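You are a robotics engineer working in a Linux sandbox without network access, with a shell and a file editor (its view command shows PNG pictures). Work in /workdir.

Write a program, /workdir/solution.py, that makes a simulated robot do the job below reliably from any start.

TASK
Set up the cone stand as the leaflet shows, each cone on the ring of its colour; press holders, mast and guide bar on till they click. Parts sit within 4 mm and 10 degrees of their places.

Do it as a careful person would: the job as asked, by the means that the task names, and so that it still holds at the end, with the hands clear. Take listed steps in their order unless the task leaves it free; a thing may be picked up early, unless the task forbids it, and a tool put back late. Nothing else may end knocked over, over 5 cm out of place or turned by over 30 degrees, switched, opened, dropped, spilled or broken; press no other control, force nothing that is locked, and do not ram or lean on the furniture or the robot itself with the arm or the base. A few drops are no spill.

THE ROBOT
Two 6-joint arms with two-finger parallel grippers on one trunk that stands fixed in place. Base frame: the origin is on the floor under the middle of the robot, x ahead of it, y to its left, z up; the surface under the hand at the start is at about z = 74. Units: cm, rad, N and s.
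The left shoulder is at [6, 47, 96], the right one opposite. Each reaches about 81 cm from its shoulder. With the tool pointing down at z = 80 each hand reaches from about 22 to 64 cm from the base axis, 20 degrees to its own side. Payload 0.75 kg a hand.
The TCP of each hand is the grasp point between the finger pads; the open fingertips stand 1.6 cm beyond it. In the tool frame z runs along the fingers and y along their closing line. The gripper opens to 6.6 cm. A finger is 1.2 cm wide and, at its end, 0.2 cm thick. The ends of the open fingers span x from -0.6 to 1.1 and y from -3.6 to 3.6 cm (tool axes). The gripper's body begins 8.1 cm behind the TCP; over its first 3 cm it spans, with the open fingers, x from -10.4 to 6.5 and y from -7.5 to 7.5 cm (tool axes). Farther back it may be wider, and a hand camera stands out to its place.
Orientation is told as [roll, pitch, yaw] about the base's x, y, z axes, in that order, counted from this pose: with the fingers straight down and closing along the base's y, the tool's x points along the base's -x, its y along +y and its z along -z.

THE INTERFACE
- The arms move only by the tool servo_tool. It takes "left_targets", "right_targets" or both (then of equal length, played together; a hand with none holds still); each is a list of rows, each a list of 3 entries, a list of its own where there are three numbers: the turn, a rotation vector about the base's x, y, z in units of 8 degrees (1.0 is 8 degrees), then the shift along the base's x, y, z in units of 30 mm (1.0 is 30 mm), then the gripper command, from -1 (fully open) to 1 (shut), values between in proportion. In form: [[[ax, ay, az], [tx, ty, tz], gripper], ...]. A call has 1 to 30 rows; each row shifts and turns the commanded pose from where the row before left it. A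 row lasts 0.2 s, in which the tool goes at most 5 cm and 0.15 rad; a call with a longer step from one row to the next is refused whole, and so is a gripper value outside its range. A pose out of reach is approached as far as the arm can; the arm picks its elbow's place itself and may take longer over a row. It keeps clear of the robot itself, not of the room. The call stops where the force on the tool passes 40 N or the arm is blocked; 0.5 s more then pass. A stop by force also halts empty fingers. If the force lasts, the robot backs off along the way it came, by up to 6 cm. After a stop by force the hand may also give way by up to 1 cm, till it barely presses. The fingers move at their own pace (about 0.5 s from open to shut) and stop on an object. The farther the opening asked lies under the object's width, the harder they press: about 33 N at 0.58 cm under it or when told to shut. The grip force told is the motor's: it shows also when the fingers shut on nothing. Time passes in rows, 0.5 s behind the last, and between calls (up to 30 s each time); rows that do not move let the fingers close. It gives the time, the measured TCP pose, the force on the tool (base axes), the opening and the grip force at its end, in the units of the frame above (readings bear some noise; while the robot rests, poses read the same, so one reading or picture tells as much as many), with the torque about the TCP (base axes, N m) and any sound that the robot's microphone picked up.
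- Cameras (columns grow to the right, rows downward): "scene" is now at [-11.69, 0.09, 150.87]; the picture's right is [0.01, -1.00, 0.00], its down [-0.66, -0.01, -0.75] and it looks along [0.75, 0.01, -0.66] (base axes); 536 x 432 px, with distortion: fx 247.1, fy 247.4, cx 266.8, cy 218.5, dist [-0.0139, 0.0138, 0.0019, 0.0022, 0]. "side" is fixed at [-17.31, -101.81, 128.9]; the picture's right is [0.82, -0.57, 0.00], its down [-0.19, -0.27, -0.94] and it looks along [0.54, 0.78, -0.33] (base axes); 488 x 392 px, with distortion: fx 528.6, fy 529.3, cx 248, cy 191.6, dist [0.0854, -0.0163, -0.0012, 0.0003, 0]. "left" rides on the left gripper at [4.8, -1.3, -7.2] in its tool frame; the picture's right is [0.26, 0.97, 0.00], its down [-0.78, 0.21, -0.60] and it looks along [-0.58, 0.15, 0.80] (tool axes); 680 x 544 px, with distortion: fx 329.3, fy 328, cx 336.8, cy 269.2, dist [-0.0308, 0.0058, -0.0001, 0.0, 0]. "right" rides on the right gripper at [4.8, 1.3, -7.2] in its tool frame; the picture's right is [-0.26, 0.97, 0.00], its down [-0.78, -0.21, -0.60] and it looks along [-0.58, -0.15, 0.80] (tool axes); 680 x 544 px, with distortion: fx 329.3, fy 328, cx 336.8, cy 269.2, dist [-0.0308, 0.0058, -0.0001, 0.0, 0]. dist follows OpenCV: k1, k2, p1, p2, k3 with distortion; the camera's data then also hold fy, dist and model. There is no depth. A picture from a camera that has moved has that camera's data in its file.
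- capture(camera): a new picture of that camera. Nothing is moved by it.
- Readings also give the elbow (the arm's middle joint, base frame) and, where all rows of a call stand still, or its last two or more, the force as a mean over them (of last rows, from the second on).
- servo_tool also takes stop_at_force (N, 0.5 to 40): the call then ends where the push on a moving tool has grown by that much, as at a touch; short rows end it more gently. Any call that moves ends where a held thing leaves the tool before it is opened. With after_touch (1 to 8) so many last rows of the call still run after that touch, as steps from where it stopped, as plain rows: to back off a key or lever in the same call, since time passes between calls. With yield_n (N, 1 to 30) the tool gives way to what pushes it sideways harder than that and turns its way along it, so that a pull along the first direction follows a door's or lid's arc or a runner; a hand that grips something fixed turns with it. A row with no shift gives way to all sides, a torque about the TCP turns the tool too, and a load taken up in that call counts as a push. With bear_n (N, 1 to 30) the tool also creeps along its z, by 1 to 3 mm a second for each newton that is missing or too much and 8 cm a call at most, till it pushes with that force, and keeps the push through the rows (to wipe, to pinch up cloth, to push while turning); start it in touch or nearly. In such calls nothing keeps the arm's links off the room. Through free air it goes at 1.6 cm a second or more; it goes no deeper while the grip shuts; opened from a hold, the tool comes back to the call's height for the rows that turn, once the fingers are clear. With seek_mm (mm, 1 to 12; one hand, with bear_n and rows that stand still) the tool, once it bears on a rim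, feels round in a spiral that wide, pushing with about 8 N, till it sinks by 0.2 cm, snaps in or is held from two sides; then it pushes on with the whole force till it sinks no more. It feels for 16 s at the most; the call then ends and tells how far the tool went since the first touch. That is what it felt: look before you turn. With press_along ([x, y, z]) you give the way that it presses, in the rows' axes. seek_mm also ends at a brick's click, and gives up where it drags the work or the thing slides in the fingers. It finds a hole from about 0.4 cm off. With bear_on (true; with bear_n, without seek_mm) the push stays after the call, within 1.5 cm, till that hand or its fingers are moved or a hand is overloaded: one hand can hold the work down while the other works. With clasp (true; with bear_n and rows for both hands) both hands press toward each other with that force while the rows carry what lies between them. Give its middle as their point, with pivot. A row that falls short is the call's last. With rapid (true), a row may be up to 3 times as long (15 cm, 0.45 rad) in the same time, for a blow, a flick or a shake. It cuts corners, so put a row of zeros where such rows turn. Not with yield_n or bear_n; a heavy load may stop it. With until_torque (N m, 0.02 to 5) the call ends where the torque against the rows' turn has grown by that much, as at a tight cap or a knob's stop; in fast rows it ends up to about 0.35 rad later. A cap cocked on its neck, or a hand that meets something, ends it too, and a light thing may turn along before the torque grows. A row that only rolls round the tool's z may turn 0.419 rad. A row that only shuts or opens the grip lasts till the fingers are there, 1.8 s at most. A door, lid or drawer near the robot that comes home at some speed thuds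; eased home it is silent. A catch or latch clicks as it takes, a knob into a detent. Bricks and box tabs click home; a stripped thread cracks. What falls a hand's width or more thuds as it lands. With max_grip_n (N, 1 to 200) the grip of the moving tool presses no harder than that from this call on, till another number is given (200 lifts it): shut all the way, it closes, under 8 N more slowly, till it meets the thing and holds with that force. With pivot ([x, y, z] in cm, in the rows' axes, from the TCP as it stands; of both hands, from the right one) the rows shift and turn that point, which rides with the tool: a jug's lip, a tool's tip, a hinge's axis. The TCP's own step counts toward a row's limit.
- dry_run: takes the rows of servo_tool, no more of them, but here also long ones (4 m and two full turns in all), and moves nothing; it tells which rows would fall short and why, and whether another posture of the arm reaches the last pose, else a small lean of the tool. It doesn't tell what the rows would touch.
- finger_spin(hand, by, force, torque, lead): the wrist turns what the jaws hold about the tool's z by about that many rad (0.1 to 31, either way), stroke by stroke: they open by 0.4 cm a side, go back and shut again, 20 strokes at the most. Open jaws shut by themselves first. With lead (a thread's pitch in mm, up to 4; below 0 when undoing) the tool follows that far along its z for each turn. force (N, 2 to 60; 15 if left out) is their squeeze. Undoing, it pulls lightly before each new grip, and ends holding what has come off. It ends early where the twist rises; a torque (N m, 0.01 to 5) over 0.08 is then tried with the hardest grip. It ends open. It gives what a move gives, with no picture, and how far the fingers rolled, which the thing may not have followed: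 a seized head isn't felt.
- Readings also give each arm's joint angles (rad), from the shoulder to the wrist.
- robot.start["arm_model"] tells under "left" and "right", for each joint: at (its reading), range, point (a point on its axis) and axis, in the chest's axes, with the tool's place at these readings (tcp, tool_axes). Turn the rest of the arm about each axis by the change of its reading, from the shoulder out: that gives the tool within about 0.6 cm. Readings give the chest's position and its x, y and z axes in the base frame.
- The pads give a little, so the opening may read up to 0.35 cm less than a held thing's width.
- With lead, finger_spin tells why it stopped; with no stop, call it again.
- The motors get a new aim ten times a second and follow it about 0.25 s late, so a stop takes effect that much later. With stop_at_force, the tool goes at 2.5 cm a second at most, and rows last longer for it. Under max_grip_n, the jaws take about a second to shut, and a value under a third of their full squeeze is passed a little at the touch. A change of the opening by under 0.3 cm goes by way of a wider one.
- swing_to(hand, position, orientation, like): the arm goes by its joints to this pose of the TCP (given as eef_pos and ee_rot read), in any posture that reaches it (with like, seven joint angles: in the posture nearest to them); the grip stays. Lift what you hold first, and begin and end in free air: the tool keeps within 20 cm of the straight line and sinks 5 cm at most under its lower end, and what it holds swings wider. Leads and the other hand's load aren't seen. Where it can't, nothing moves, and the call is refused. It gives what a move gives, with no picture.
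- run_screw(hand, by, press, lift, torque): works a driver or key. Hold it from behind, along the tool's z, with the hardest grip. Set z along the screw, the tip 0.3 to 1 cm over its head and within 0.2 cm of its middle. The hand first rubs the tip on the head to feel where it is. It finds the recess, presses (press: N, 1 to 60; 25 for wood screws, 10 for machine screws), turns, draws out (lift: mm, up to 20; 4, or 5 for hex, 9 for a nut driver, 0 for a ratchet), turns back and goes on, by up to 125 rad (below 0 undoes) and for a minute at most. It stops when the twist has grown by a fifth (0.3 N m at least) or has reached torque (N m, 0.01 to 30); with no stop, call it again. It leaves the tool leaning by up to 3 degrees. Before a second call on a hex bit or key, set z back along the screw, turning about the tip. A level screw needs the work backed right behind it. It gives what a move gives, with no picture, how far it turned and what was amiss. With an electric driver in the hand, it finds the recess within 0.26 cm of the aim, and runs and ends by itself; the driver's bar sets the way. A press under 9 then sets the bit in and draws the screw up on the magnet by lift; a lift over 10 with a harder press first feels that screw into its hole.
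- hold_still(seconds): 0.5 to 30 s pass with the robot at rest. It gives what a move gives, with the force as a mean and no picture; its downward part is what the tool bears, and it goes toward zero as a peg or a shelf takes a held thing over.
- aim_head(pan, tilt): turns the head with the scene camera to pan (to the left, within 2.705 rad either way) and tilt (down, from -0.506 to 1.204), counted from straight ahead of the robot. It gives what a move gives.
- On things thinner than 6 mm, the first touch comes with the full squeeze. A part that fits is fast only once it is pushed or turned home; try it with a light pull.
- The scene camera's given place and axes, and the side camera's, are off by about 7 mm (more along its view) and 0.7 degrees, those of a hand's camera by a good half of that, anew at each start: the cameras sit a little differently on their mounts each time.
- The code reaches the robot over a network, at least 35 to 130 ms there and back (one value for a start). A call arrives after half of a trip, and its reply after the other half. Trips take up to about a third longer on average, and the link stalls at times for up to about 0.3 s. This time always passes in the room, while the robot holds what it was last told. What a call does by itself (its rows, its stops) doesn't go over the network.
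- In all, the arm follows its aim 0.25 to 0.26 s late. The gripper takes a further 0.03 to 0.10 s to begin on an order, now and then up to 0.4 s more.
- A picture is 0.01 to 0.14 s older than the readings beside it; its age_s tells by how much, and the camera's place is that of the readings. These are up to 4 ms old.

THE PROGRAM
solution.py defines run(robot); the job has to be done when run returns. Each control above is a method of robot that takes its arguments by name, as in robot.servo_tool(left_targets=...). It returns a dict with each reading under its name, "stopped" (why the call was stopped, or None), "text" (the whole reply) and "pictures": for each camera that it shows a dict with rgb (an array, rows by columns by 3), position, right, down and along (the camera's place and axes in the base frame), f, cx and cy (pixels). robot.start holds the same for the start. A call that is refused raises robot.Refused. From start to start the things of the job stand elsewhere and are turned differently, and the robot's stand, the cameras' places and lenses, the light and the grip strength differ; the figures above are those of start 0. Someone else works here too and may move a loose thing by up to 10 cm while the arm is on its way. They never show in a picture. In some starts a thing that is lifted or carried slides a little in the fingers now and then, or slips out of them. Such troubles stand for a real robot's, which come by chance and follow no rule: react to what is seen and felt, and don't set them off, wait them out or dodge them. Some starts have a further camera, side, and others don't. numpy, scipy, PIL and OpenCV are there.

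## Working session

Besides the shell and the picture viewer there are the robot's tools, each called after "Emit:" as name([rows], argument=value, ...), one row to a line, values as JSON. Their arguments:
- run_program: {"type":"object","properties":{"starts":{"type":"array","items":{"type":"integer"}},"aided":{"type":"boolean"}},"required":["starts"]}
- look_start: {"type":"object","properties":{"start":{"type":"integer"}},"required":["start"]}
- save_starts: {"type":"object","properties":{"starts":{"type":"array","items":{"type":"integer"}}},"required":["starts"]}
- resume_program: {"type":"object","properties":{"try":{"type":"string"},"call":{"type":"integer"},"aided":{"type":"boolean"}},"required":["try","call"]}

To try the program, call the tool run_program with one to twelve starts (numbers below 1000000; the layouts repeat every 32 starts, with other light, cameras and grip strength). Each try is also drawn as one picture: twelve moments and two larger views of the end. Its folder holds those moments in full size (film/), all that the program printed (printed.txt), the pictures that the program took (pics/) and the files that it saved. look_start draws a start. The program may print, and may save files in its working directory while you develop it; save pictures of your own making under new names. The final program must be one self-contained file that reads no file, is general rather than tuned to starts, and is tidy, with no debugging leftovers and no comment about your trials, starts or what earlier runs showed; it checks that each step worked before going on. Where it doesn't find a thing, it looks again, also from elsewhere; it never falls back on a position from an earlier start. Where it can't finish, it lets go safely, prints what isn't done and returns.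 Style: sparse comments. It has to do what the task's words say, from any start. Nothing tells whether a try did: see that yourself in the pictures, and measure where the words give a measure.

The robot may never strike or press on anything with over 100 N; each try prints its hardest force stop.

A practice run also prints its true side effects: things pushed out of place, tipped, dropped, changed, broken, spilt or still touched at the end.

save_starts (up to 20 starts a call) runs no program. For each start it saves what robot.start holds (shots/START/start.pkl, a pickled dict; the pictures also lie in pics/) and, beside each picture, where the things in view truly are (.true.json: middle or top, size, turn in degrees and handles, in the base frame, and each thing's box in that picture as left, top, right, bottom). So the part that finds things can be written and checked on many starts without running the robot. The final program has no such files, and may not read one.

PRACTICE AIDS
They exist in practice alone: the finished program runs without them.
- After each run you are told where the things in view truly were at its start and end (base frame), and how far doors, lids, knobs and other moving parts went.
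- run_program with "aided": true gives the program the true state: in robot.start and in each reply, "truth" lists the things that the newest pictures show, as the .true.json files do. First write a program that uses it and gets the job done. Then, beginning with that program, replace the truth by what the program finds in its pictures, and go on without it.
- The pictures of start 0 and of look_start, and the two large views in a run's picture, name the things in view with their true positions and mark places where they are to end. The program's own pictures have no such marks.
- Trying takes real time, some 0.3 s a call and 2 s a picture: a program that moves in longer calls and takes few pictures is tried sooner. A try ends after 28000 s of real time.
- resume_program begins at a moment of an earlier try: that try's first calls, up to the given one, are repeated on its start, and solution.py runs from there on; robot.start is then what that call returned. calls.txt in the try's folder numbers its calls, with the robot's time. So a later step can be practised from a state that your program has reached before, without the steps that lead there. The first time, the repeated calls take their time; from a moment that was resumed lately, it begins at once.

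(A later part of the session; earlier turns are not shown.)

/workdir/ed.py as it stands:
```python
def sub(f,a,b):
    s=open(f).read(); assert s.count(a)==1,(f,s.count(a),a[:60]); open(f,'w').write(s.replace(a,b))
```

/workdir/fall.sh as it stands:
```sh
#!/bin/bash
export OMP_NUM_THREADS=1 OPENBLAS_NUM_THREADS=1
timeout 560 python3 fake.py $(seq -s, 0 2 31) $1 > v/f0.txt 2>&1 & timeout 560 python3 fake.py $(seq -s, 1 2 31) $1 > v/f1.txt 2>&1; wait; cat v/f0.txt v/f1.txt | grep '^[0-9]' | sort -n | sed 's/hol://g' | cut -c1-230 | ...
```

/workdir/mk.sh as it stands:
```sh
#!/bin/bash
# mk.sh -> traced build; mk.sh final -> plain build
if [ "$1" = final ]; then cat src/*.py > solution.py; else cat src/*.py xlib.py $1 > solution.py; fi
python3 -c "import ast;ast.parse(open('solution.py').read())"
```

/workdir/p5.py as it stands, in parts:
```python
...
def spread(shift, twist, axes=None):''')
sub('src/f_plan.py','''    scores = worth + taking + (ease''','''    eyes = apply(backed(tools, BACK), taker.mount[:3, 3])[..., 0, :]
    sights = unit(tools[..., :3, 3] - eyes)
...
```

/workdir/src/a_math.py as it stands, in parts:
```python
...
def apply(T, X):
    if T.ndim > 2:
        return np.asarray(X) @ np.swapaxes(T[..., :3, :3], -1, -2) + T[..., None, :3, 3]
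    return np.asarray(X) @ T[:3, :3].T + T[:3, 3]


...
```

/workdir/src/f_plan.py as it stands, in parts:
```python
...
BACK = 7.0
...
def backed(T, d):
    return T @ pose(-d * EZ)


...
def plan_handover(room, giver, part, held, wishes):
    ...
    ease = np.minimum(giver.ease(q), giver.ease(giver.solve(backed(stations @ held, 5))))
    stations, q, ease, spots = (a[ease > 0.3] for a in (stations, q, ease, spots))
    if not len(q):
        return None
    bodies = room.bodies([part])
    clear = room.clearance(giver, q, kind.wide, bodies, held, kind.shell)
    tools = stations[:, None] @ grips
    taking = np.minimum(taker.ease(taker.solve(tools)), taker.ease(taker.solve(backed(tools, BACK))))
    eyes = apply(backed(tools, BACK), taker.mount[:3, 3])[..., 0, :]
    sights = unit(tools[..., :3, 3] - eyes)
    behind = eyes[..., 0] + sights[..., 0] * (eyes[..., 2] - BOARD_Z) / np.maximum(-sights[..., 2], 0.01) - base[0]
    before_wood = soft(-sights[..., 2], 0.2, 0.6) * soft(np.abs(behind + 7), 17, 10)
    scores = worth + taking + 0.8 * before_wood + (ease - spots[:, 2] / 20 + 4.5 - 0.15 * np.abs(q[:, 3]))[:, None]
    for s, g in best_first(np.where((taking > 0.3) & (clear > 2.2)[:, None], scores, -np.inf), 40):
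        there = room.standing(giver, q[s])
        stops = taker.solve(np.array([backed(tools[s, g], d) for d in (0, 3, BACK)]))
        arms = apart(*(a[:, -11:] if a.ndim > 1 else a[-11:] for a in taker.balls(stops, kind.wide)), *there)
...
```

```bash
cd /workdir && python3 - <<'E'
from ed import sub
sub('src/f_plan.py','eyes = apply(backed(tools, BACK), taker.mount[:3, 3])[..., 0, :]','eyes = (backed(tools, BACK) @ taker.mount)[..., :3, 3]')
E
./mk.sh && ./fall.sh 0 2>&1 | cut -c1-200 | tail -34
```

```text
0 [58.   0.5] OK   L5.4 R5.2 L5.2 R5.1 red:R5.4 gre:L5.2 blu:L3.1 HAND yel:R2.8 HAND mas:L1.8 HAND [14,65,e0.9] gui:L1.1 HAND [-3x,90,e1.0] | (0.3, 'take left the guide bar') sim 515 cpu 13
1 [43.  -9.5] OK   L5.4 R5.4 L5.4 R5.4 gre:L5.4 red:R5.4 yel:R4.0 blu:L3.0 HAND mas:R2.5 [14,55,e1.0] gui:R4.5 [0,10,e1.0] | (-0.12, 'insert right the guide bar') sim 464 cpu 21
2 [53.  -4.5] OK   L5.4 R5.4 R5.4 L5.2 gre:L5.4 red:R4.9 blu:L2.8 HAND yel:R2.1 HAND mas:R2.6 [14,55,e0.6] gui:R3.1 [-3,40,e0.6] | (0.28, 'take right the guide bar') sim 459 cpu 11
3 [48.   5.5] OK   R5.4 L5.4 L5.4 R5.4 red:R5.3 gre:L5.3 blu:L5.1 yel:R2.7 HAND mas:L2.9 [14,70,e1.0] gui:L3.6 [-3,30,e1.0] | (0.25, 'take left the guide bar') sim 456 cpu 11
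4 [53.  -4.5] OK   R5.4 L5.4 R5.4 L5.3 gre:L5.4 red:R5.3 yel:L5.2 blu:L1.6 HAND mas:R2.6 [14,55,e0.6] gui:L0.4 HAND [3,40,e0.7] | (0.38, 'take left the guide bar') sim 483 cpu 11
5 [48.   0.5] OK   R5.4 L5.4 L5.4 R5.4 yel:R5.0 blu:L5.1 red:R5.3 gre:L2.3 HAND mas:R2.7 [17,70,e0.9] gui:L4.1 [3,40,e1.0] | (0.37, 'take right the mast') sim 430 cpu 15
6 [58.   0.5] OK   R5.4 L5.4 L5.1 R5.1 red:R5.4 gre:L5.2 blu:L3.1 HAND yel:R2.8 HAND mas:L1.7 HAND [14,65,e0.9] gui:R0.9 HAND [-3x,90,e1.0] | (0.13, 'take right the guide bar') sim 529 cpu 20
7 [53.   5.5] OK   L5.4 L5.4 R5.4 R5.2 blu:L5.2 gre:L5.2 red:R5.2 yel:R2.7 HAND mas:L2.4 HAND [16,55,e1.0] gui:L3.6 [3,40,e0.8] | (0.38, 'take left the mast') sim 468 cpu 13
8 [53.   5.5] OK   R5.4 L5.4 L5.4 R5.2 blu:L5.2 gre:L5.4 red:R5.2 yel:R-0.5 HAND mas:L2.3 HAND [17,55,e1.0] gui:L3.6 [3,40,e0.8] | (0.04, 'take right the yellow cone') sim 467 cpu 10
9 [53.  -9.5] OK   L5.3 R5.4 R5.4 R5.3 gre:L4.8 red:R5.3 yel:R5.1 blu:L3.3 HAND mas:R2.9 [14,55,e0.9] gui:R3.7 [-3,40,e1.0] | (0.27, 'take right the blue cone arm') sim 426 cpu 11
10 [48.  -9.5] OK   R5.4 L5.4 R5.4 R5.3 gre:L5.3 red:R5.4 yel:R5.3 blu:R5.3 mas:R2.8 [14,55,e1.0] gui:R4.3 [0,40,e1.0] | (-0.07, 'insert right the guide bar') sim 402 cpu 12
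11 [58.  -4.5] OK   R5.4 L5.3 R4.7 L4.8 yel:R4.9 red:R4.8 gre:L4.7 blu:R5.1 mas:R1.9 HAND [16,55,e0.8] gui:L0.7 HAND [3x,90,e0.9] | (0.25, 'take left the guide bar') sim 502 cpu 12
12 [53.  -4.5] OK   R5.4 L5.4 R5.4 L5.3 yel:R5.1 gre:L5.3 red:R5.1 blu:L3.0 HAND mas:R2.6 [14,55,e0.6] gui:R3.0 [3,40,e0.6] | (0.28, 'take right the guide bar') sim 451 cpu 10
13 [53.   5.5] OK   R5.4 L5.4 L5.4 R5.2 blu:L5.2 gre:L5.3 yel:L5.2 red:R1.6 HAND mas:L2.4 HAND [16,55,e1.0] gui:L3.4 [-3,40,e0.8] | (0.31, 'take left the guide bar') sim 464 cpu 9
14 [58.   5.5] OK   L5.4 L5.4 R5.0 R4.4 blu:L4.9 gre:L5.4 red:R4.6 yel:L5.2 mas:L1.8 HAND [17,65,e0.7] gui:L0.9 HAND [3x,90,e1.0] | (0.13, 'take left the guide bar') sim 481 cpu 13
15 [53.   0.5] OK   L5.4 R5.4 L5.4 R5.3 blu:L4.9 gre:L5.4 red:R5.3 yel:L4.9 mas:R2.0 HAND [16,45,e1.0] gui:R-9.7 DOWN gui:R1.3 HAND [-3x,90,e1.0] | (-0.21, 'take right the guide bar') sim 510 cpu 14
16 [53.   0.5] OK   R5.4 L5.4 R5.4 L5.4 blu:L4.9 yel:R4.7 gre:L5.3 red:R5.2 mas:R2.0 HAND [16,75,e1.0] gui:L1.2 HAND [-3x,90,e1.0] | (0.3, 'take left the guide bar') sim 500 cpu 12
17 [53.   0.5] OK   R5.4 R5.4 L5.4 L5.4 blu:L4.9 yel:R4.7 gre:L5.3 red:R5.3 mas:R2.0 HAND [17,55,e1.0] gui:L-9.0 DOWN gui:L1.4 HAND [-3x,90,e1.0] | (0.16, 'take left the guide bar') sim 513 cpu 14
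18 [53.   5.5] OK   L5.4 L5.4 R5.4 R4.9 blu:L5.2 gre:L5.3 red:R5.2 yel:L5.0 mas:L2.3 HAND [16,55,e1.0] gui:L3.6 [3,40,e0.8] | (0.38, 'take left the mast') sim 423 cpu 11
19 [53.   5.5] OK   L5.4 L5.4 R5.3 R4.1 blu:L5.2 gre:L5.3 red:R5.2 yel:L5.2 mas:L2.3 HAND [17,55,e1.0] gui:L3.6 [3,40,e0.8] | (0.38, 'take left the mast') sim 435 cpu 12
20 [48.   0.5] OK   L5.4 R5.4 L5.4 R5.4 blu:L5.1 gre:L5.4 red:R5.3 yel:L5.4 mas:R2.7 [17,70,e0.9] gui:L1.4 HAND [3x,90,e1.0] | (0.1, 'take left the guide bar') sim 456 cpu 17
21 [58.   0.5] OK   R5.4 L5.4 R5.1 L5.1 red:R5.3 gre:L5.3 blu:R4.8 yel:R3.0 HAND mas:R1.7 HAND [17,65,e1.0] gui:L1.1 HAND [-3x,90,e1.0] | (0.27, 'take left the yellow cone arm') sim 503 cpu 10
22 [53.  -4.5] OK   R5.4 R5.4 L5.3 L5.3 yel:R5.1 red:R5.3 gre:L5.3 blu:L2.8 HAND mas:R2.6 [14,55,e0.6] gui:R3.4 [-3,40,e0.6] | (0.39, 'take right the mast') sim 427 cpu 13
23 [53.   5.5] OK   L5.4 R5.5 L5.3 L5.3 blu:L5.2 gre:L5.3 red:R5.2 yel:L5.2 mas:L2.4 HAND [16,55,e1.0] gui:L3.6 [3,40,e0.8] | (0.38, 'take left the mast') sim 439 cpu 11
24 [53.   5.5] OK   L5.4 R5.4 L5.4 R4.8 blu:L5.2 red:R5.0 gre:L1.5 HAND yel:R3.0 HAND mas:L2.4 HAND [17,55,e1.0] gui:L3.6 [3,40,e0.8] | (0.38, 'take left the mast') sim 496 cpu 16
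25 [53.   0.5] OK   L5.4 R5.4 L5.4 R5.4 blu:L4.9 gre:L5.4 red:R5.3 yel:L4.9 mas:R2.0 HAND [16,55,e1.0] gui:L1.2 HAND [-3x,90,e1.0] | (0.3, 'take left the guide bar') sim 478 cpu 11
26 [53.  -4.5] OK   L5.4 R5.4 L5.2 R5.3 yel:R5.1 red:R5.3 gre:L5.3 blu:L2.7 HAND mas:R2.6 [14,55,e0.6] gui:R0.3 [-3,40,e0.6] | (-0.21, 'take right the guide bar') sim 423 cpu 13
27 [53.   5.5] OK   L5.4 L5.4 R5.4 R5.2 blu:L5.2 gre:L5.3 red:R5.0 yel:R2.0 HAND mas:L2.4 HAND [16,65,e0.9] gui:L3.6 [3,40,e0.8] | (0.38, 'take left the mast') sim 467 cpu 18
28 [53.  10.5] OK   R5.3 L5.4 L5.4 L5.4 red:R5.3 gre:L5.3 blu:L5.2 yel:R0.4 HAND mas:L3.0 [14,70,e1.0] gui:L-9.4 DOWN gui:L3.9 [3,40,e1.0] | (-0.07, 'take left the guide bar') sim 444 cpu 12
29 [53.   5.5] OK   L5.4 R5.4 L5.4 R5.2 blu:L5.2 red:R5.0 gre:L2.2 HAND yel:R-0.6 HAND mas:L2.4 HAND [16,65,e0.9] gui:R1.0 HAND [-3,40,e0.9] | (-0.09, 'take right the yellow cone') sim 539 cpu 18
30 [53.   5.5] OK   L5.4 R5.4 L5.4 R5.2 blu:L5.2 gre:L5.3 red:R5.2 yel:R3.0 HAND mas:L2.3 HAND [17,65,e1.0] gui:L3.6 [3,40,e0.8] | (0.38, 'take left the mast') sim 469 cpu 14
31 [48.   5.5] OK   L5.4 R5.4 L5.4 R5.4 red:R5.3 yel:R4.5 gre:L5.3 blu:L2.6 HAND mas:L2.9 [14,70,e1.0] gui:L4.2 [0,40,e1.0] | (-0.06, 'insert left the guide bar') sim 438 cpu 16
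```

Emit:
run_program(starts=[2,3,5,7,9,10,11,13,20,21,24,31], aided=true)

```text
start 2: the program ran to its end; ended at 732 s after 305 calls; force stops 0; side effects: none; picture: runs/025_start2/film.png
truly, at the start (base frame, cm): overlock cone middle [70.3, -31.5, 76.3], turned 76.0 degrees; overlock cone middle [51.0, 30.9, 79.3], turned 48.0 degrees; overlock cone middle [30.1, -43.4, 76.3], turned -26.0 degrees; overlock cone middle [59.7, 21.8, 80.6], turned -177.0 degrees; cone holder middle [50.8, 21.5, 77.4], turned 170.0 degrees; cone holder middle [41.0, 32.2, 76.1], turned -177.0 degrees; cone holder middle [51.8, -40.8, 76.1], turned 176.0 degrees; cone holder middle [42.8, -40.2, 76.1], turned -151.0 degrees; stand mast middle [42.5, -4.4, 76.6], turned -120.0 degrees; guide bar middle [33.8, -13.4, 76.1], turned -72.0 degrees; cone stand board middle [47.5, -4.5, 75.3], turned -90.0 degrees; stand base middle [53.0, -4.5, 78.3], turned -90.0 degrees
truly, at the end (base frame, cm): overlock cone middle [53.1, 7.5, 83.1], turned -145.0 degrees; overlock cone middle [53.0, 0.3, 83.1], turned -86.0 degrees; overlock cone middle [53.0, -9.2, 83.1], turned 112.0 degrees; overlock cone middle [53.0, -16.5, 83.1], turned 112.0 degrees; cone holder middle [53.0, 7.5, 79.6], turned 112.0 degrees; cone holder middle [53.0, 0.3, 79.6], turned 20.0 degrees; cone holder middle [53.0, -16.5, 79.6], turned 89.0 degrees; cone holder middle [53.0, -9.3, 79.6], turned 121.0 degrees; stand mast middle [53.0, -4.5, 90.3], turned 90.0 degrees; guide bar middle [53.0, -4.5, 102.8], turned -90.0 degrees
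The cone stand is set up.
sim 732 real 913 cpu 79 looks 77 fmax 13

start 3: the program ran to its end; ended at 968 s after 391 calls; force stops 0; side effects: none; picture: runs/025_start3/film.png
truly, at the start (base frame, cm): overlock cone middle [44.8, -35.4, 76.4], turned 17.0 degrees; overlock cone middle [51.0, 26.1, 80.6], turned 155.0 degrees; overlock cone middle [62.5, -30.3, 76.3], turned 48.0 degrees; overlock cone middle [30.1, 41.4, 79.3], turned -37.0 degrees; cone holder middle [52.9, 34.6, 77.4], turned -74.0 degrees; cone holder middle [42.5, 34.1, 77.4], turned 142.0 degrees; cone holder middle [44.7, -17.8, 77.4], turned 106.0 degrees; cone holder middle [28.3, -20.3, 77.4], turned -172.0 degrees; stand mast middle [37.5, 5.6, 76.6], turned -119.0 degrees; guide bar middle [29.5, 13.3, 76.1], turned -88.0 degrees; cone stand board middle [42.5, 5.5, 75.3], turned -90.0 degrees; stand base middle [48.0, 5.5, 78.3], turned -90.0 degrees; cone stand leaflet middle [74.2, 2.8, 87.3], turned -88.0 degrees
truly, at the end (base frame, cm): overlock cone middle [48.0, 17.4, 83.1], turned 60.0 degrees; overlock cone middle [47.9, 10.3, 83.1], turned -73.0 degrees; overlock cone middle [47.9, 0.7, 83.2], turned 64.0 degrees; overlock cone middle [48.0, -6.5, 83.1], turned -4.0 degrees; cone holder middle [48.0, 17.5, 79.6], turned 97.0 degrees; cone holder middle [48.0, -6.5, 79.6], turned 14.0 degrees; cone holder middle [48.0, 0.7, 79.7], turned 30.0 degrees; stand mast middle [48.0, 5.5, 90.3], turned -91.0 degrees; guide bar middle [31.7, 46.9, 74.8], turned -150.0 degrees
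Trouble: the right arm can't reach
Trouble: the guide bar slipped out of the hand
Trouble: the left arm can't reach
Trouble: the guide bar didn't click
Not fitted: the guide bar
sim 968 real 1261 cpu 113 looks 93 fmax 24

start 5: the program ran to its end; ended at 714 s after 291 calls; force stops 0; side effects: none; picture: runs/025_start5/film.png
truly, at the start (base frame, cm): overlock cone middle [56.9, -27.1, 80.6], turned -91.0 degrees; overlock cone middle [45.5, 25.7, 80.6], turned 81.0 degrees; overlock cone middle [41.6, -29.8, 80.6], turned -161.0 degrees; overlock cone middle [66.3, 28.3, 76.4], turned -104.0 degrees; cone holder middle [27.7, 20.9, 77.4], turned 149.0 degrees; cone holder middle [48.8, 36.5, 76.1], turned -11.0 degrees; cone holder middle [38.5, -19.0, 77.4], turned -90.0 degrees; cone holder middle [27.7, -25.6, 77.4], turned 28.0 degrees; stand mast middle [37.5, 0.6, 76.6], turned -123.0 degrees; guide bar middle [32.1, -4.1, 76.4], turned -96.0 degrees; cone stand board middle [42.5, 0.5, 75.3], turned -90.0 degrees; stand base middle [48.0, 0.5, 78.3], turned -90.0 degrees; cone stand leaflet middle [72.1, 0.6, 87.3], turned -82.0 degrees
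truly, at the end (base frame, cm): overlock cone middle [47.9, 12.6, 83.1], turned 26.0 degrees; overlock cone middle [48.0, 5.4, 83.1], turned -131.0 degrees; overlock cone middle [48.1, -4.2, 83.1], turned -29.0 degrees; overlock cone middle [47.9, -11.5, 83.1], turned 175.0 degrees; cone holder middle [48.0, 5.3, 79.6], turned -91.0 degrees; cone holder middle [48.0, 12.5, 79.6], turned -54.0 degrees; cone holder middle [48.0, -11.5, 79.6], turned 27.0 degrees; cone holder middle [48.0, -4.3, 79.6], turned -76.0 degrees; stand mast middle [48.0, 0.5, 90.3], turned 89.0 degrees; guide bar middle [48.0, 0.5, 102.8], turned -90.0 degrees
Trouble: a holder slipped out of the hand
The cone stand is set up.
sim 714 real 891 cpu 75 looks 75 fmax 12

start 7: the program ran to its end; ended at 699 s after 290 calls; force stops 0; side effects: none; picture: runs/025_start7/film.png
truly, at the start (base frame, cm): overlock cone middle [61.6, -21.6, 80.6], turned 48.0 degrees; overlock cone middle [43.6, 40.9, 79.3], turned 69.0 degrees; overlock cone middle [48.3, -29.2, 79.3], turned -60.0 degrees; overlock cone middle [58.2, 45.5, 76.3], turned -168.0 degrees; cone holder middle [41.6, 26.4, 77.4], turned 29.0 degrees; cone holder middle [30.5, 29.0, 76.8], turned 179.0 degrees; cone holder middle [39.1, -30.2, 76.1], turned 14.0 degrees; cone holder middle [35.6, -14.8, 77.4], turned 98.0 degrees; stand mast middle [42.5, 5.6, 76.6], turned -122.0 degrees; guide bar middle [36.7, 5.5, 76.3], turned -90.0 degrees; cone stand board middle [47.5, 5.5, 75.3], turned -90.0 degrees; stand base middle [53.0, 5.5, 78.3], turned -90.0 degrees
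truly, at the end (base frame, cm): overlock cone middle [52.9, 17.4, 83.1], turned 129.0 degrees; overlock cone middle [53.0, 10.2, 83.1], turned -63.0 degrees; overlock cone middle [53.1, 0.8, 83.1], turned 99.0 degrees; overlock cone middle [53.1, -6.4, 83.1], turned -53.0 degrees; cone holder middle [53.0, 17.5, 79.6], turned -93.0 degrees; cone holder middle [53.0, 10.3, 79.6], turned -63.0 degrees; cone holder middle [53.0, -6.5, 79.6], turned 93.0 degrees; cone holder middle [53.0, 0.7, 79.6], turned -115.0 degrees; stand mast middle [53.0, 5.5, 90.3], turned -91.0 degrees; guide bar middle [53.0, 5.5, 102.8], turned -91.0 degrees
The cone stand is set up.
sim 699 real 873 cpu 79 looks 71 fmax 12

start 9: the program ran to its end; ended at 655 s after 280 calls; force stops 0; side effects: none; picture: runs/025_start9/film.png
truly, at the start (base frame, cm): overlock cone middle [54.8, -37.0, 80.6], turned -47.0 degrees; overlock cone middle [49.0, 29.6, 76.3], turned -13.0 degrees; overlock cone middle [37.4, -28.0, 80.6], turned 102.0 degrees; overlock cone middle [60.0, 30.8, 76.4], turned 176.0 degrees; cone holder middle [44.4, 10.7, 77.4], turned 1.0 degrees; cone holder middle [34.5, 9.7, 77.4], turned 38.0 degrees; cone holder middle [39.7, -44.4, 76.1], turned -156.0 degrees; cone holder middle [48.2, -44.9, 76.1], turned 95.0 degrees; stand mast middle [42.5, -9.4, 76.6], turned -116.0 degrees; guide bar middle [34.8, -8.4, 76.1], turned -90.0 degrees; cone stand board middle [47.5, -9.5, 75.3], turned -90.0 degrees; stand base middle [53.0, -9.5, 78.3], turned -90.0 degrees; cone stand leaflet middle [77.3, -0.7, 87.3], turned -89.0 degrees
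truly, at the end (base frame, cm): overlock cone middle [52.9, 2.4, 83.1], turned -80.0 degrees; overlock cone middle [53.0, -4.8, 83.1], turned -101.0 degrees; overlock cone middle [52.9, -14.3, 83.2], turned 54.0 degrees; overlock cone middle [52.9, -21.4, 83.1], turned 31.0 degrees; cone holder middle [53.0, 2.5, 79.6], turned 58.0 degrees; cone holder middle [53.0, -4.7, 79.6], turned 52.0 degrees; cone holder middle [53.0, -14.3, 79.7], turned 139.0 degrees; cone holder middle [53.0, -21.5, 79.6], turned 65.0 degrees; stand mast middle [53.0, -9.5, 90.3], turned 92.0 degrees; guide bar middle [53.0, -9.5, 102.8], turned -89.0 degrees
The cone stand is set up.
sim 655 real 847 cpu 75 looks 71 fmax 13

start 10: the program ran to its end; ended at 754 s after 308 calls; force stops 0; side effects: none; picture: runs/025_start10/film.png
truly, at the start (base frame, cm): overlock cone middle [39.4, -45.4, 79.3], turned 130.0 degrees; overlock cone middle [36.9, 12.5, 80.6], turned -36.0 degrees; overlock cone middle [51.5, -30.9, 80.6], turned 155.0 degrees; overlock cone middle [51.8, 16.8, 80.6], turned -85.0 degrees; cone holder middle [28.4, 9.7, 77.4], turned -23.0 degrees; cone holder middle [44.6, 25.9, 76.1], turned 83.0 degrees; cone holder middle [33.3, -30.0, 77.4], turned -76.0 degrees; cone holder middle [50.7, -40.1, 77.4], turned -92.0 degrees; stand mast middle [37.5, -9.4, 76.6], turned -120.0 degrees; guide bar middle [31.7, -9.5, 76.3], turned -90.0 degrees; cone stand board middle [42.5, -9.5, 75.3], turned -90.0 degrees; stand base middle [48.0, -9.5, 78.3], turned -90.0 degrees
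truly, at the end (base frame, cm): overlock cone middle [47.9, 2.5, 83.1], turned 83.0 degrees; overlock cone middle [47.9, -4.6, 83.2], turned -119.0 degrees; overlock cone middle [48.0, -14.3, 83.1], turned 155.0 degrees; overlock cone middle [48.0, -21.5, 83.2], turned 158.0 degrees; cone holder middle [48.0, -4.7, 79.7], turned -50.0 degrees; cone holder middle [47.9, 2.5, 79.6], turned 142.0 degrees; cone holder middle [48.0, -14.3, 79.6], turned -140.0 degrees; cone holder middle [48.0, -21.5, 79.7], turned 98.0 degrees; stand mast middle [48.0, -9.5, 90.3], turned 90.0 degrees; guide bar middle [48.0, -9.5, 102.8], turned 90.0 degrees
The cone stand is set up.
sim 754 real 988 cpu 86 looks 77 fmax 15

start 11: the program ran to its end; ended at 864 s after 358 calls; force stops 0; side effects: none; picture: runs/025_start11/film.png
truly, at the start (base frame, cm): overlock cone middle [62.4, -44.4, 76.4], turned 176.0 degrees; overlock cone middle [40.0, 16.0, 80.6], turned -107.0 degrees; overlock cone middle [53.4, -40.6, 79.3], turned -77.0 degrees; overlock cone middle [58.6, 29.9, 79.3], turned -156.0 degrees; cone holder middle [47.2, 24.4, 77.4], turned -159.0 degrees; cone holder middle [37.3, 28.0, 76.9], turned -115.0 degrees; cone holder middle [53.4, -33.3, 77.4], turned 1.0 degrees; cone holder middle [66.4, -16.7, 77.4], turned 91.0 degrees; stand mast middle [47.5, -4.4, 76.6], turned -111.0 degrees; guide bar middle [38.0, -2.5, 76.1], turned 78.0 degrees; cone stand board middle [52.5, -4.5, 75.3], turned -90.0 degrees; stand base middle [58.0, -4.5, 78.3], turned -90.0 degrees
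truly, at the end (base frame, cm): overlock cone middle [57.9, 7.6, 83.1], turned -7.0 degrees; overlock cone middle [58.0, 0.5, 83.1], turned -138.0 degrees; overlock cone middle [58.0, -9.1, 83.1], turned -164.0 degrees; overlock cone middle [58.1, -16.5, 83.1], turned 107.0 degrees; cone holder middle [57.9, 0.4, 79.6], turned -95.0 degrees; cone holder middle [57.9, 7.6, 79.6], turned 98.0 degrees; cone holder middle [58.0, -16.4, 79.6], turned 110.0 degrees; cone holder middle [58.0, -9.2, 79.6], turned 140.0 degrees; stand mast middle [57.9, -4.4, 90.3], turned 91.0 degrees; guide bar middle [57.9, -4.4, 102.8], turned 91.0 degrees
Trouble: the hand missed a holder
Trouble: the blue cone slipped out of the hand
Trouble: the mast wasn't seen in the other hand
The cone stand is set up.
sim 864 real 1074 cpu 82 looks 92 fmax 14

start 13: the program ran to its end; ended at 684 s after 285 calls; force stops 0; side effects: none; picture: runs/025_start13/film.png
truly, at the start (base frame, cm): overlock cone middle [41.7, -12.8, 80.6], turned 90.0 degrees; overlock cone middle [47.6, 36.1, 80.6], turned -170.0 degrees; overlock cone middle [70.8, -26.4, 76.4], turned -18.0 degrees; overlock cone middle [66.6, 31.5, 79.3], turned 166.0 degrees; cone holder middle [38.9, 29.1, 77.4], turned 78.0 degrees; cone holder middle [58.0, 40.3, 76.1], turned -90.0 degrees; cone holder middle [30.3, -13.2, 76.8], turned 167.0 degrees; cone holder middle [41.7, -22.4, 77.4], turned -88.0 degrees; stand mast middle [42.5, 5.6, 76.6], turned -113.0 degrees; guide bar middle [36.1, 8.3, 76.2], turned 84.0 degrees; cone stand board middle [47.5, 5.5, 75.3], turned -90.0 degrees; stand base middle [53.0, 5.5, 78.3], turned -90.0 degrees
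truly, at the end (base frame, cm): overlock cone middle [53.0, 17.4, 83.1], turned 47.0 degrees; overlock cone middle [53.1, 10.2, 83.1], turned 115.0 degrees; overlock cone middle [53.1, 0.6, 83.1], turned -164.0 degrees; overlock cone middle [52.9, -6.4, 83.1], turned 107.0 degrees; cone holder middle [53.0, 10.3, 79.6], turned -58.0 degrees; cone holder middle [53.0, 17.5, 79.6], turned -47.0 degrees; cone holder middle [53.0, 0.7, 79.6], turned 75.0 degrees; cone holder middle [53.0, -6.5, 79.6], turned -120.0 degrees; stand mast middle [53.0, 5.5, 90.3], turned 90.0 degrees; guide bar middle [53.0, 5.5, 102.8], turned 89.0 degrees
The cone stand is set up.
sim 684 real 880 cpu 80 looks 73 fmax 15

start 20: the program ran to its end; ended at 688 s after 280 calls; force stops 0; side effects: none; picture: runs/025_start20/film.png
truly, at the start (base frame, cm): overlock cone middle [28.8, -13.6, 80.6], turned 110.0 degrees; overlock cone middle [42.8, 27.3, 80.6], turned -15.0 degrees; overlock cone middle [49.7, -38.6, 76.4], turned -1.0 degrees; overlock cone middle [53.0, 22.0, 80.6], turned -90.0 degrees; cone holder middle [33.3, 33.5, 76.8], turned 74.0 degrees; cone holder middle [55.3, 30.8, 77.4], turned 26.0 degrees; cone holder middle [37.4, -36.1, 76.1], turned 108.0 degrees; cone holder middle [30.7, -22.6, 77.4], turned 76.0 degrees; stand mast middle [37.5, 0.6, 76.6], turned -114.0 degrees; guide bar middle [28.9, 10.8, 76.1], turned -70.0 degrees; cone stand board middle [42.5, 0.5, 75.3], turned -90.0 degrees; stand base middle [48.0, 0.5, 78.3], turned -90.0 degrees; cone stand leaflet middle [72.5, 0.9, 87.3], turned -92.0 degrees
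truly, at the end (base frame, cm): overlock cone middle [48.0, 12.4, 83.1], turned 160.0 degrees; overlock cone middle [48.0, 5.2, 83.1], turned -134.0 degrees; overlock cone middle [48.0, -4.4, 83.1], turned 72.0 degrees; overlock cone middle [47.9, -11.5, 83.2], turned 162.0 degrees; cone holder middle [48.0, 5.3, 79.6], turned 113.0 degrees; cone holder middle [48.0, 12.5, 79.6], turned 146.0 degrees; cone holder middle [48.0, -11.5, 79.7], turned 80.0 degrees; cone holder middle [48.0, -4.3, 79.6], turned -41.0 degrees; stand mast middle [48.0, 0.5, 90.3], turned 89.0 degrees; guide bar middle [48.0, 0.5, 102.8], turned 90.0 degrees
The cone stand is set up.
sim 688 real 877 cpu 74 looks 70 fmax 12

start 21: the program ran to its end; ended at 764 s after 316 calls; force stops 0; side effects: none; picture: runs/025_start21/film.png
truly, at the start (base frame, cm): overlock cone middle [62.3, -28.9, 80.6], turned 5.0 degrees; overlock cone middle [40.6, 19.1, 80.6], turned -111.0 degrees; overlock cone middle [49.6, -24.2, 80.6], turned 87.0 degrees; overlock cone middle [53.6, 27.3, 80.6], turned 14.0 degrees; cone holder middle [35.4, 9.0, 76.8], turned -178.0 degrees; cone holder middle [48.1, 37.4, 76.1], turned -141.0 degrees; cone holder middle [41.9, -17.2, 77.4], turned -32.0 degrees; cone holder middle [39.0, -27.3, 77.4], turned 85.0 degrees; stand mast middle [47.5, 0.6, 76.6], turned -114.0 degrees; guide bar middle [41.7, 0.5, 76.3], turned -90.0 degrees; cone stand board middle [52.5, 0.5, 75.3], turned -90.0 degrees; stand base middle [58.0, 0.5, 78.3], turned -90.0 degrees
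truly, at the end (base frame, cm): overlock cone middle [57.8, 12.6, 83.1], turned -162.0 degrees; overlock cone middle [57.9, 5.3, 83.1], turned -7.0 degrees; overlock cone middle [57.8, -4.2, 83.1], turned 173.0 degrees; overlock cone middle [58.0, -11.5, 83.1], turned 45.0 degrees; cone holder middle [57.9, 5.3, 79.6], turned -62.0 degrees; cone holder middle [57.9, 12.5, 79.6], turned -78.0 degrees; cone holder middle [57.9, -4.3, 79.6], turned 102.0 degrees; cone holder middle [58.0, -11.5, 79.6], turned -179.0 degrees; stand mast middle [57.9, 0.5, 90.3], turned 92.0 degrees; guide bar middle [57.9, 0.5, 102.8], turned -90.0 degrees
The cone stand is set up.
sim 764 real 979 cpu 84 looks 77 fmax 14

start 24: the program ran to its end; ended at 1295 s after 561 calls; force stops 1, the hardest at 45 N; side effects: none; picture: runs/025_start24/film.png
truly, at the start (base frame, cm): overlock cone middle [51.1, -17.2, 80.6], turned -98.0 degrees; overlock cone middle [69.8, 36.9, 76.3], turned -87.0 degrees; overlock cone middle [52.8, -34.7, 76.4], turned 177.0 degrees; overlock cone middle [52.3, 33.0, 80.6], turned 74.0 degrees; cone holder middle [61.0, 25.6, 77.4], turned -177.0 degrees; cone holder middle [31.1, 24.5, 76.9], turned -33.0 degrees; cone holder middle [39.8, -18.2, 77.4], turned 180.0 degrees; cone holder middle [64.0, -24.6, 76.9], turned 103.0 degrees; stand mast middle [42.5, 5.6, 76.6], turned -121.0 degrees; guide bar middle [36.7, 5.5, 76.3], turned -90.0 degrees; cone stand board middle [47.5, 5.5, 75.3], turned -90.0 degrees; stand base middle [53.0, 5.5, 78.3], turned -90.0 degrees
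truly, at the end (base frame, cm): overlock cone middle [53.1, 17.6, 83.1], turned -86.0 degrees; overlock cone middle [53.0, 10.3, 83.1], turned -50.0 degrees; overlock cone middle [53.0, 0.8, 83.1], turned -48.0 degrees; overlock cone middle [52.9, -6.4, 83.1], turned 132.0 degrees; cone holder middle [53.0, 17.5, 79.6], turned 172.0 degrees; cone holder middle [53.0, 10.3, 79.6], turned 89.0 degrees; cone holder middle [53.0, -6.5, 79.6], turned -44.0 degrees; cone holder middle [53.0, 0.7, 79.6], turned 166.0 degrees; stand mast middle [53.0, 5.5, 90.3], turned -91.0 degrees; guide bar middle [53.0, 5.5, 102.8], turned -91.0 degrees
Trouble: the mast slipped out of the hand
Trouble: the mast didn't find its seat
Trouble: the guide bar slipped out of the hand
The cone stand is set up.
sim 1295 real 1698 cpu 139 looks 151 fmax 26

start 31: the program ran to its end; ended at 695 s after 292 calls; force stops 0; side effects: none; picture: runs/025_start31/film.png
truly, at the start (base frame, cm): overlock cone middle [32.5, -24.5, 80.6], turned 162.0 degrees; overlock cone middle [37.0, 40.4, 79.3], turned 140.0 degrees; overlock cone middle [43.3, -35.2, 76.4], turned 20.0 degrees; overlock cone middle [67.7, 34.5, 76.4], turned -91.0 degrees; cone holder middle [38.9, 27.5, 77.4], turned -31.0 degrees; cone holder middle [45.6, 38.7, 76.8], turned 26.0 degrees; cone holder middle [54.9, -26.8, 77.0], turned -176.0 degrees; cone holder middle [30.5, -13.6, 77.4], turned 12.0 degrees; stand mast middle [37.5, 5.6, 76.6], turned -114.0 degrees; guide bar middle [31.7, 5.5, 76.3], turned -90.0 degrees; cone stand board middle [42.5, 5.5, 75.3], turned -90.0 degrees; stand base middle [48.0, 5.5, 78.3], turned -90.0 degrees
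truly, at the end (base frame, cm): overlock cone middle [48.0, 17.4, 83.1], turned 70.0 degrees; overlock cone middle [48.1, 10.2, 83.1], turned -83.0 degrees; overlock cone middle [47.9, 0.7, 83.1], turned 28.0 degrees; overlock cone middle [47.9, -6.5, 83.2], turned -126.0 degrees; cone holder middle [48.0, 10.3, 79.6], turned 73.0 degrees; cone holder middle [48.0, 17.5, 79.6], turned 144.0 degrees; cone holder middle [47.9, -6.5, 79.7], turned -89.0 degrees; cone holder middle [47.9, 0.7, 79.6], turned 159.0 degrees; stand mast middle [47.9, 5.5, 90.3], turned -90.0 degrees; guide bar middle [47.9, 5.5, 102.8], turned -91.0 degrees
The cone stand is set up.
sim 695 real 885 cpu 83 looks 72 fmax 14
```

```bash
cd /workdir; grep -n "take left the mast\|take right the mast" runs/025_start3/trace.txt | head -2; awk '/take (left|right) the mast/{f=1} f' runs/025_start3/trace.txt | sed 's/ base \[.*//' | cut -c1-210 | tail -n +30
```

```text
257:[255 t625 r804] take left the mast
        gui true [29.5, 13.3, 76.1] tilt 0/1 err [ 0.24 -0.04 -0.11]
    choose_grip the guide bar: 3.40 left pinch [0.   2.6  1.25] z [ 0.   -0.64 -0.77] toolz [ 0.04 -0.63 -0.77]
[289 t710 r913] take left the guide bar
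  look 69 left base None 0.0 0.0 gui+0.96 0.2s
        gui true [29.5, 13.3, 76.1] tilt 0/1 err [ 0.27 -0.42  0.03]
    slide left: F [2.1, 0.2, -1.2] gap 3.6
    slide left: F [0.8, -0.6, -0.8] gap 3.6
    slide left: F [-0.2, 0.0, -0.7] gap 1.21
  look 70 left base None 0.0 0.0 gui+0.95 0.2s
        gui true [29.3, 13.4, 80.7] tilt 0/2 err [ 0.27 -0.48  0.03]
[296 t725 r926] insert left the guide bar
    >> heard None stopped stopped in row 8 (left hand): the held thing left the tool; the commanded pose is now the measured one
Trouble: the guide bar slipped out of the hand
[298 t730 r931] search 
  look 71 scene
  look 72 right base True 0.08 0.1  0.2s
      new gui true [34.2, 12.5, 76.1] tilt 180/180 err [ 0.2  -0.45  0.1 ]
    choose_grip the guide bar: -1.09 right pinch [0.   0.   0.45] z [-0.   -0.5   0.87] toolz [ 0.03  0.5  -0.87]
[304 t744 r945] take right the guide bar
  look 73 right base True 0.04 0.0 gui+0.92 0.3s
        gui true [34.2, 12.5, 76.1] tilt 180/180 err [ 0.19 -0.39  0.06]
    slide right: F [2.5, 3.1, -1.1] gap 3.56
    slide right: F [-2.3, -5.2, 0.3] gap 3.53
    slide right: F [-0.7, -1.2, -1.2] gap 1.5
  look 74 right base True 0.02 0.0 gui+0.79 1.8s
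        gui true [34.4, 12.9, 80.5] tilt 180/176 err [ 0.22 -0.24 -0.14]
[313 t760 r969] hand_over right the guide bar
  look 75 right base True 0.09 0.2 gui+0.83 1.5s
        gui true [34.4, 2.8, 93.7] tilt 101/78 err [ 0.02  0.22 -0.17]
[316 t773 r985] take left the guide bar
Trouble: the left arm can't reach
  look 76 right base True 0.03 0.1 gui+0.83 1.3s
        gui true [34.4, 2.8, 93.7] tilt 101/78 err [ 0.02  0.21 -0.14]
[317 t773 r989] hand_over right the guide bar
[317 t773 r989] set_down right the guide bar
  look 77 right base True 0.05 0.1 gui+0.83 1.2s
        gui true [42.9, -13.6, 80.3] tilt 179/2 err [ 0.28 -0.53 -0.79]
    slide right: F [2.5, 3.0, -1.6] gap 1.5
    slide right: F [0.7, 1.2, -0.8] gap 1.5
    slide right: F [1.0, -0.3, 0.2] gap 3.43
    choose_grip the guide bar: 3.67 left pinch [0.   2.6  1.25] z [ 0.   -0.64 -0.77] toolz [ 0.56 -0.32 -0.77]
[325 t800 r1016] take left the guide bar
  look 78 left base True 0.04 0.1 gui+0.92 1.2s
        gui true [43.0, -13.2, 76.1] tilt 180/179 err [ 0.3  -0.59 -0.05]
    choose_grip the guide bar: 1.14 right pinch [0.   0.   0.45] z [0.   0.64 0.77] toolz [-0.55  0.33 -0.77]
[330 t817 r1030] take right the guide bar
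  look 79 right base True 0.11 0.1 gui+0.93 0.4s
        gui true [43.0, -13.2, 76.1] tilt 180/179 err [ 0.09 -0.52  0.11]
    slide right: F [4.4, 3.2, -1.7] gap 3.57
    slide right: F [-3.0, -0.8, 0.3] gap 3.57
    slide right: F [1.2, 0.3, -2.3] gap 1.52
  look 80 right base True 0.02 0.1 gui+0.95 0.4s
        gui true [42.8, -13.3, 80.3] tilt 180/179 err [ 0.19 -0.53  0.04]
[337 t832 r1047] hand_over right the guide bar
  look 81 right base True 0.03 0.3 gui+0.94 1.9s
        gui true [37.2, -6.7, 90.9] tilt 96/95 err [ 0.24 -0.58  0.1 ]
[340 t841 r1061] take left the guide bar
  look 82 left base True 0.06 0.1 gui+0.83 1.0s
        gui true [37.1, -6.8, 91.0] tilt 96/95 err [ 0.32 -0.53 -0.28]
    slide left: F [1.1, 2.0, -0.1] gap 3.57
    slide left: F [-0.2, 1.0, -0.1] gap 3.57
    slide right: F [0.9, 1.4, 0.1] gap 3.63
  look 83 left base True 0.06 0.1 gui+0.78 1.2s
        gui true [37.1, -6.8, 91.1] tilt 96/96 err [ 0.22 -0.44 -0.29]
[349 t865 r1090] insert left the guide bar
  look 84 left base None 0.0 0.0 gui+0.74 0.2s
        gui true [48.2, 5.9, 105.4] tilt 1/1 err [ 0.11 -0.74 -0.05]
        seated mas True [np.float64(0.98)] true [48.0, 5.5, 90.3] tilt 0/0 err [ 0.13 -0.42 -0.02]
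  look 85 right base True 0.04 0.0 gui+0.80 1.3s
        gui true [48.2, 5.9, 105.6] tilt 1/2 err [ 0.2  -0.55  0.  ]
        seated mas True [np.float64(0.98)] true [48.0, 5.5, 90.3] tilt 0/0 err [ 0.16 -0.48 -0.03]
  look 86 right base True 0.03 0.1 gui+0.87 1.5s
        gui true [48.2, 5.9, 105.6] tilt 1/3 err [ 0.28 -0.55 -0.  ]
        seated mas True [np.float64(0.91)] true [48.0, 5.5, 90.3] tilt 0/0 err [ 0.21 -0.46 -0.06]
    slide left: F [-4.2, 2.0, -3.3] gap 1.22 off [-0.01  0.02  2.28] true [47.8, 5.5, 105.1] tilt 3/0 err [ 0.37 -0.47 -0.07]
  look 87 right base True 0.02 0.0 gui+0.84 1.7s
        gui true [47.8, 5.5, 105.1] tilt 3/0 err [ 0.36 -0.48 -0.03]
        seated mas True [np.float64(0.92)] true [48.0, 5.5, 90.3] tilt 0/0 err [ 0.23 -0.44 -0.05]
    push 4: F [-2.8, 0.4, 2.7] moved [-0.01  0.04 -0.47]
    lower left the guide bar: F [-2.8, 0.4, 2.7] gap 1.22 off [0.11 0.06 0.05] true [48.0, 5.6, 102.8] tilt 4/2 err [ 0.33 -0.53 -0.  ]
  look 88 right base True 0.01 0.0 gui+0.91 1.5s
        gui true [48.0, 5.6, 102.8] tilt 4/1 err [ 0.31 -0.54  0.  ]
        seated mas True [np.float64(0.93)] true [48.0, 5.6, 90.3] tilt 0/0 err [ 0.25 -0.54 -0.05]
    slide left: F [2.4, -0.9, -1.1] gap 1.22 off [ 0.11 -0.02 -0.08] true [48.0, 5.5, 102.8] tilt 0/0 err [ 0.33 -0.48 -0.13]
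    push 4: F [-3.9, 1.9, 6.1] moved [-0.02  0.04  0.01]
    push 8: F [0.9, -1.3, 15.2] moved [ 0.    0.01 -0.01]
  look 89 right base True 0.01 0.0 gui+0.92 1.3s
        gui true [48.0, 5.6, 102.8] tilt 0/1 err [ 0.29 -0.54 -0.07]
        seated mas True [np.float64(0.96)] true [48.0, 5.6, 90.3] tilt 0/0 err [ 0.25 -0.52 -0.06]
    push 13: F [-0.1, 1.2, 19.0] moved [ 0.06  0.04 -0.01]
  look 90 right base True 0.0 0.0 gui+0.93 1.3s
        gui true [48.0, 5.5, 102.8] tilt 0/1 err [ 0.32 -0.49 -0.07]
        seated mas True [np.float64(0.95)] true [48.0, 5.5, 90.3] tilt 0/0 err [ 0.26 -0.45 -0.06]
    push 19: F [-1.8, -0.9, 24.4] moved [0.05 0.08 0.01]
  look 91 right base True 0.0 0.0 gui+0.92 1.3s
        gui true [48.0, 5.5, 102.8] tilt 0/1 err [ 0.34 -0.47 -0.07]
        seated mas True [np.float64(0.94)] true [48.0, 5.5, 90.3] tilt 0/0 err [ 0.27 -0.43 -0.06]
    push 26: F [-3.9, -1.2, 12.8] moved [-0.11  0.35 -3.63]
    press left the guide bar right: F [-3.9, -1.2, 12.8] gap 0.43 off [-0.13  0.51 -3.92] true [48.1, 5.6, 102.8] tilt 0/5 err [ 0.04 -0.13 -3.98]
Trouble: the guide bar didn't click
    >> heard pop stopped None
[379 t930 r1221] finish 
[379 t930 r1221] set_down left the guide bar
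  look 92 left base None 0.0 0.0  0.0s
        gui true [32.5, 47.2, 84.8] tilt 25/14 err [-0.68 -0.51 -4.17]
    slide left: F [-1.0, -0.3, -0.7] gap 0.34
    slide left: F [-1.2, 0.5, -0.9] gap 0.34
    slide left: F [0.3, 0.0, -0.5] gap 3.37
Not fitted: the guide bar
sim 968 real 1261 cpu 113 looks 93 fmax 24
```

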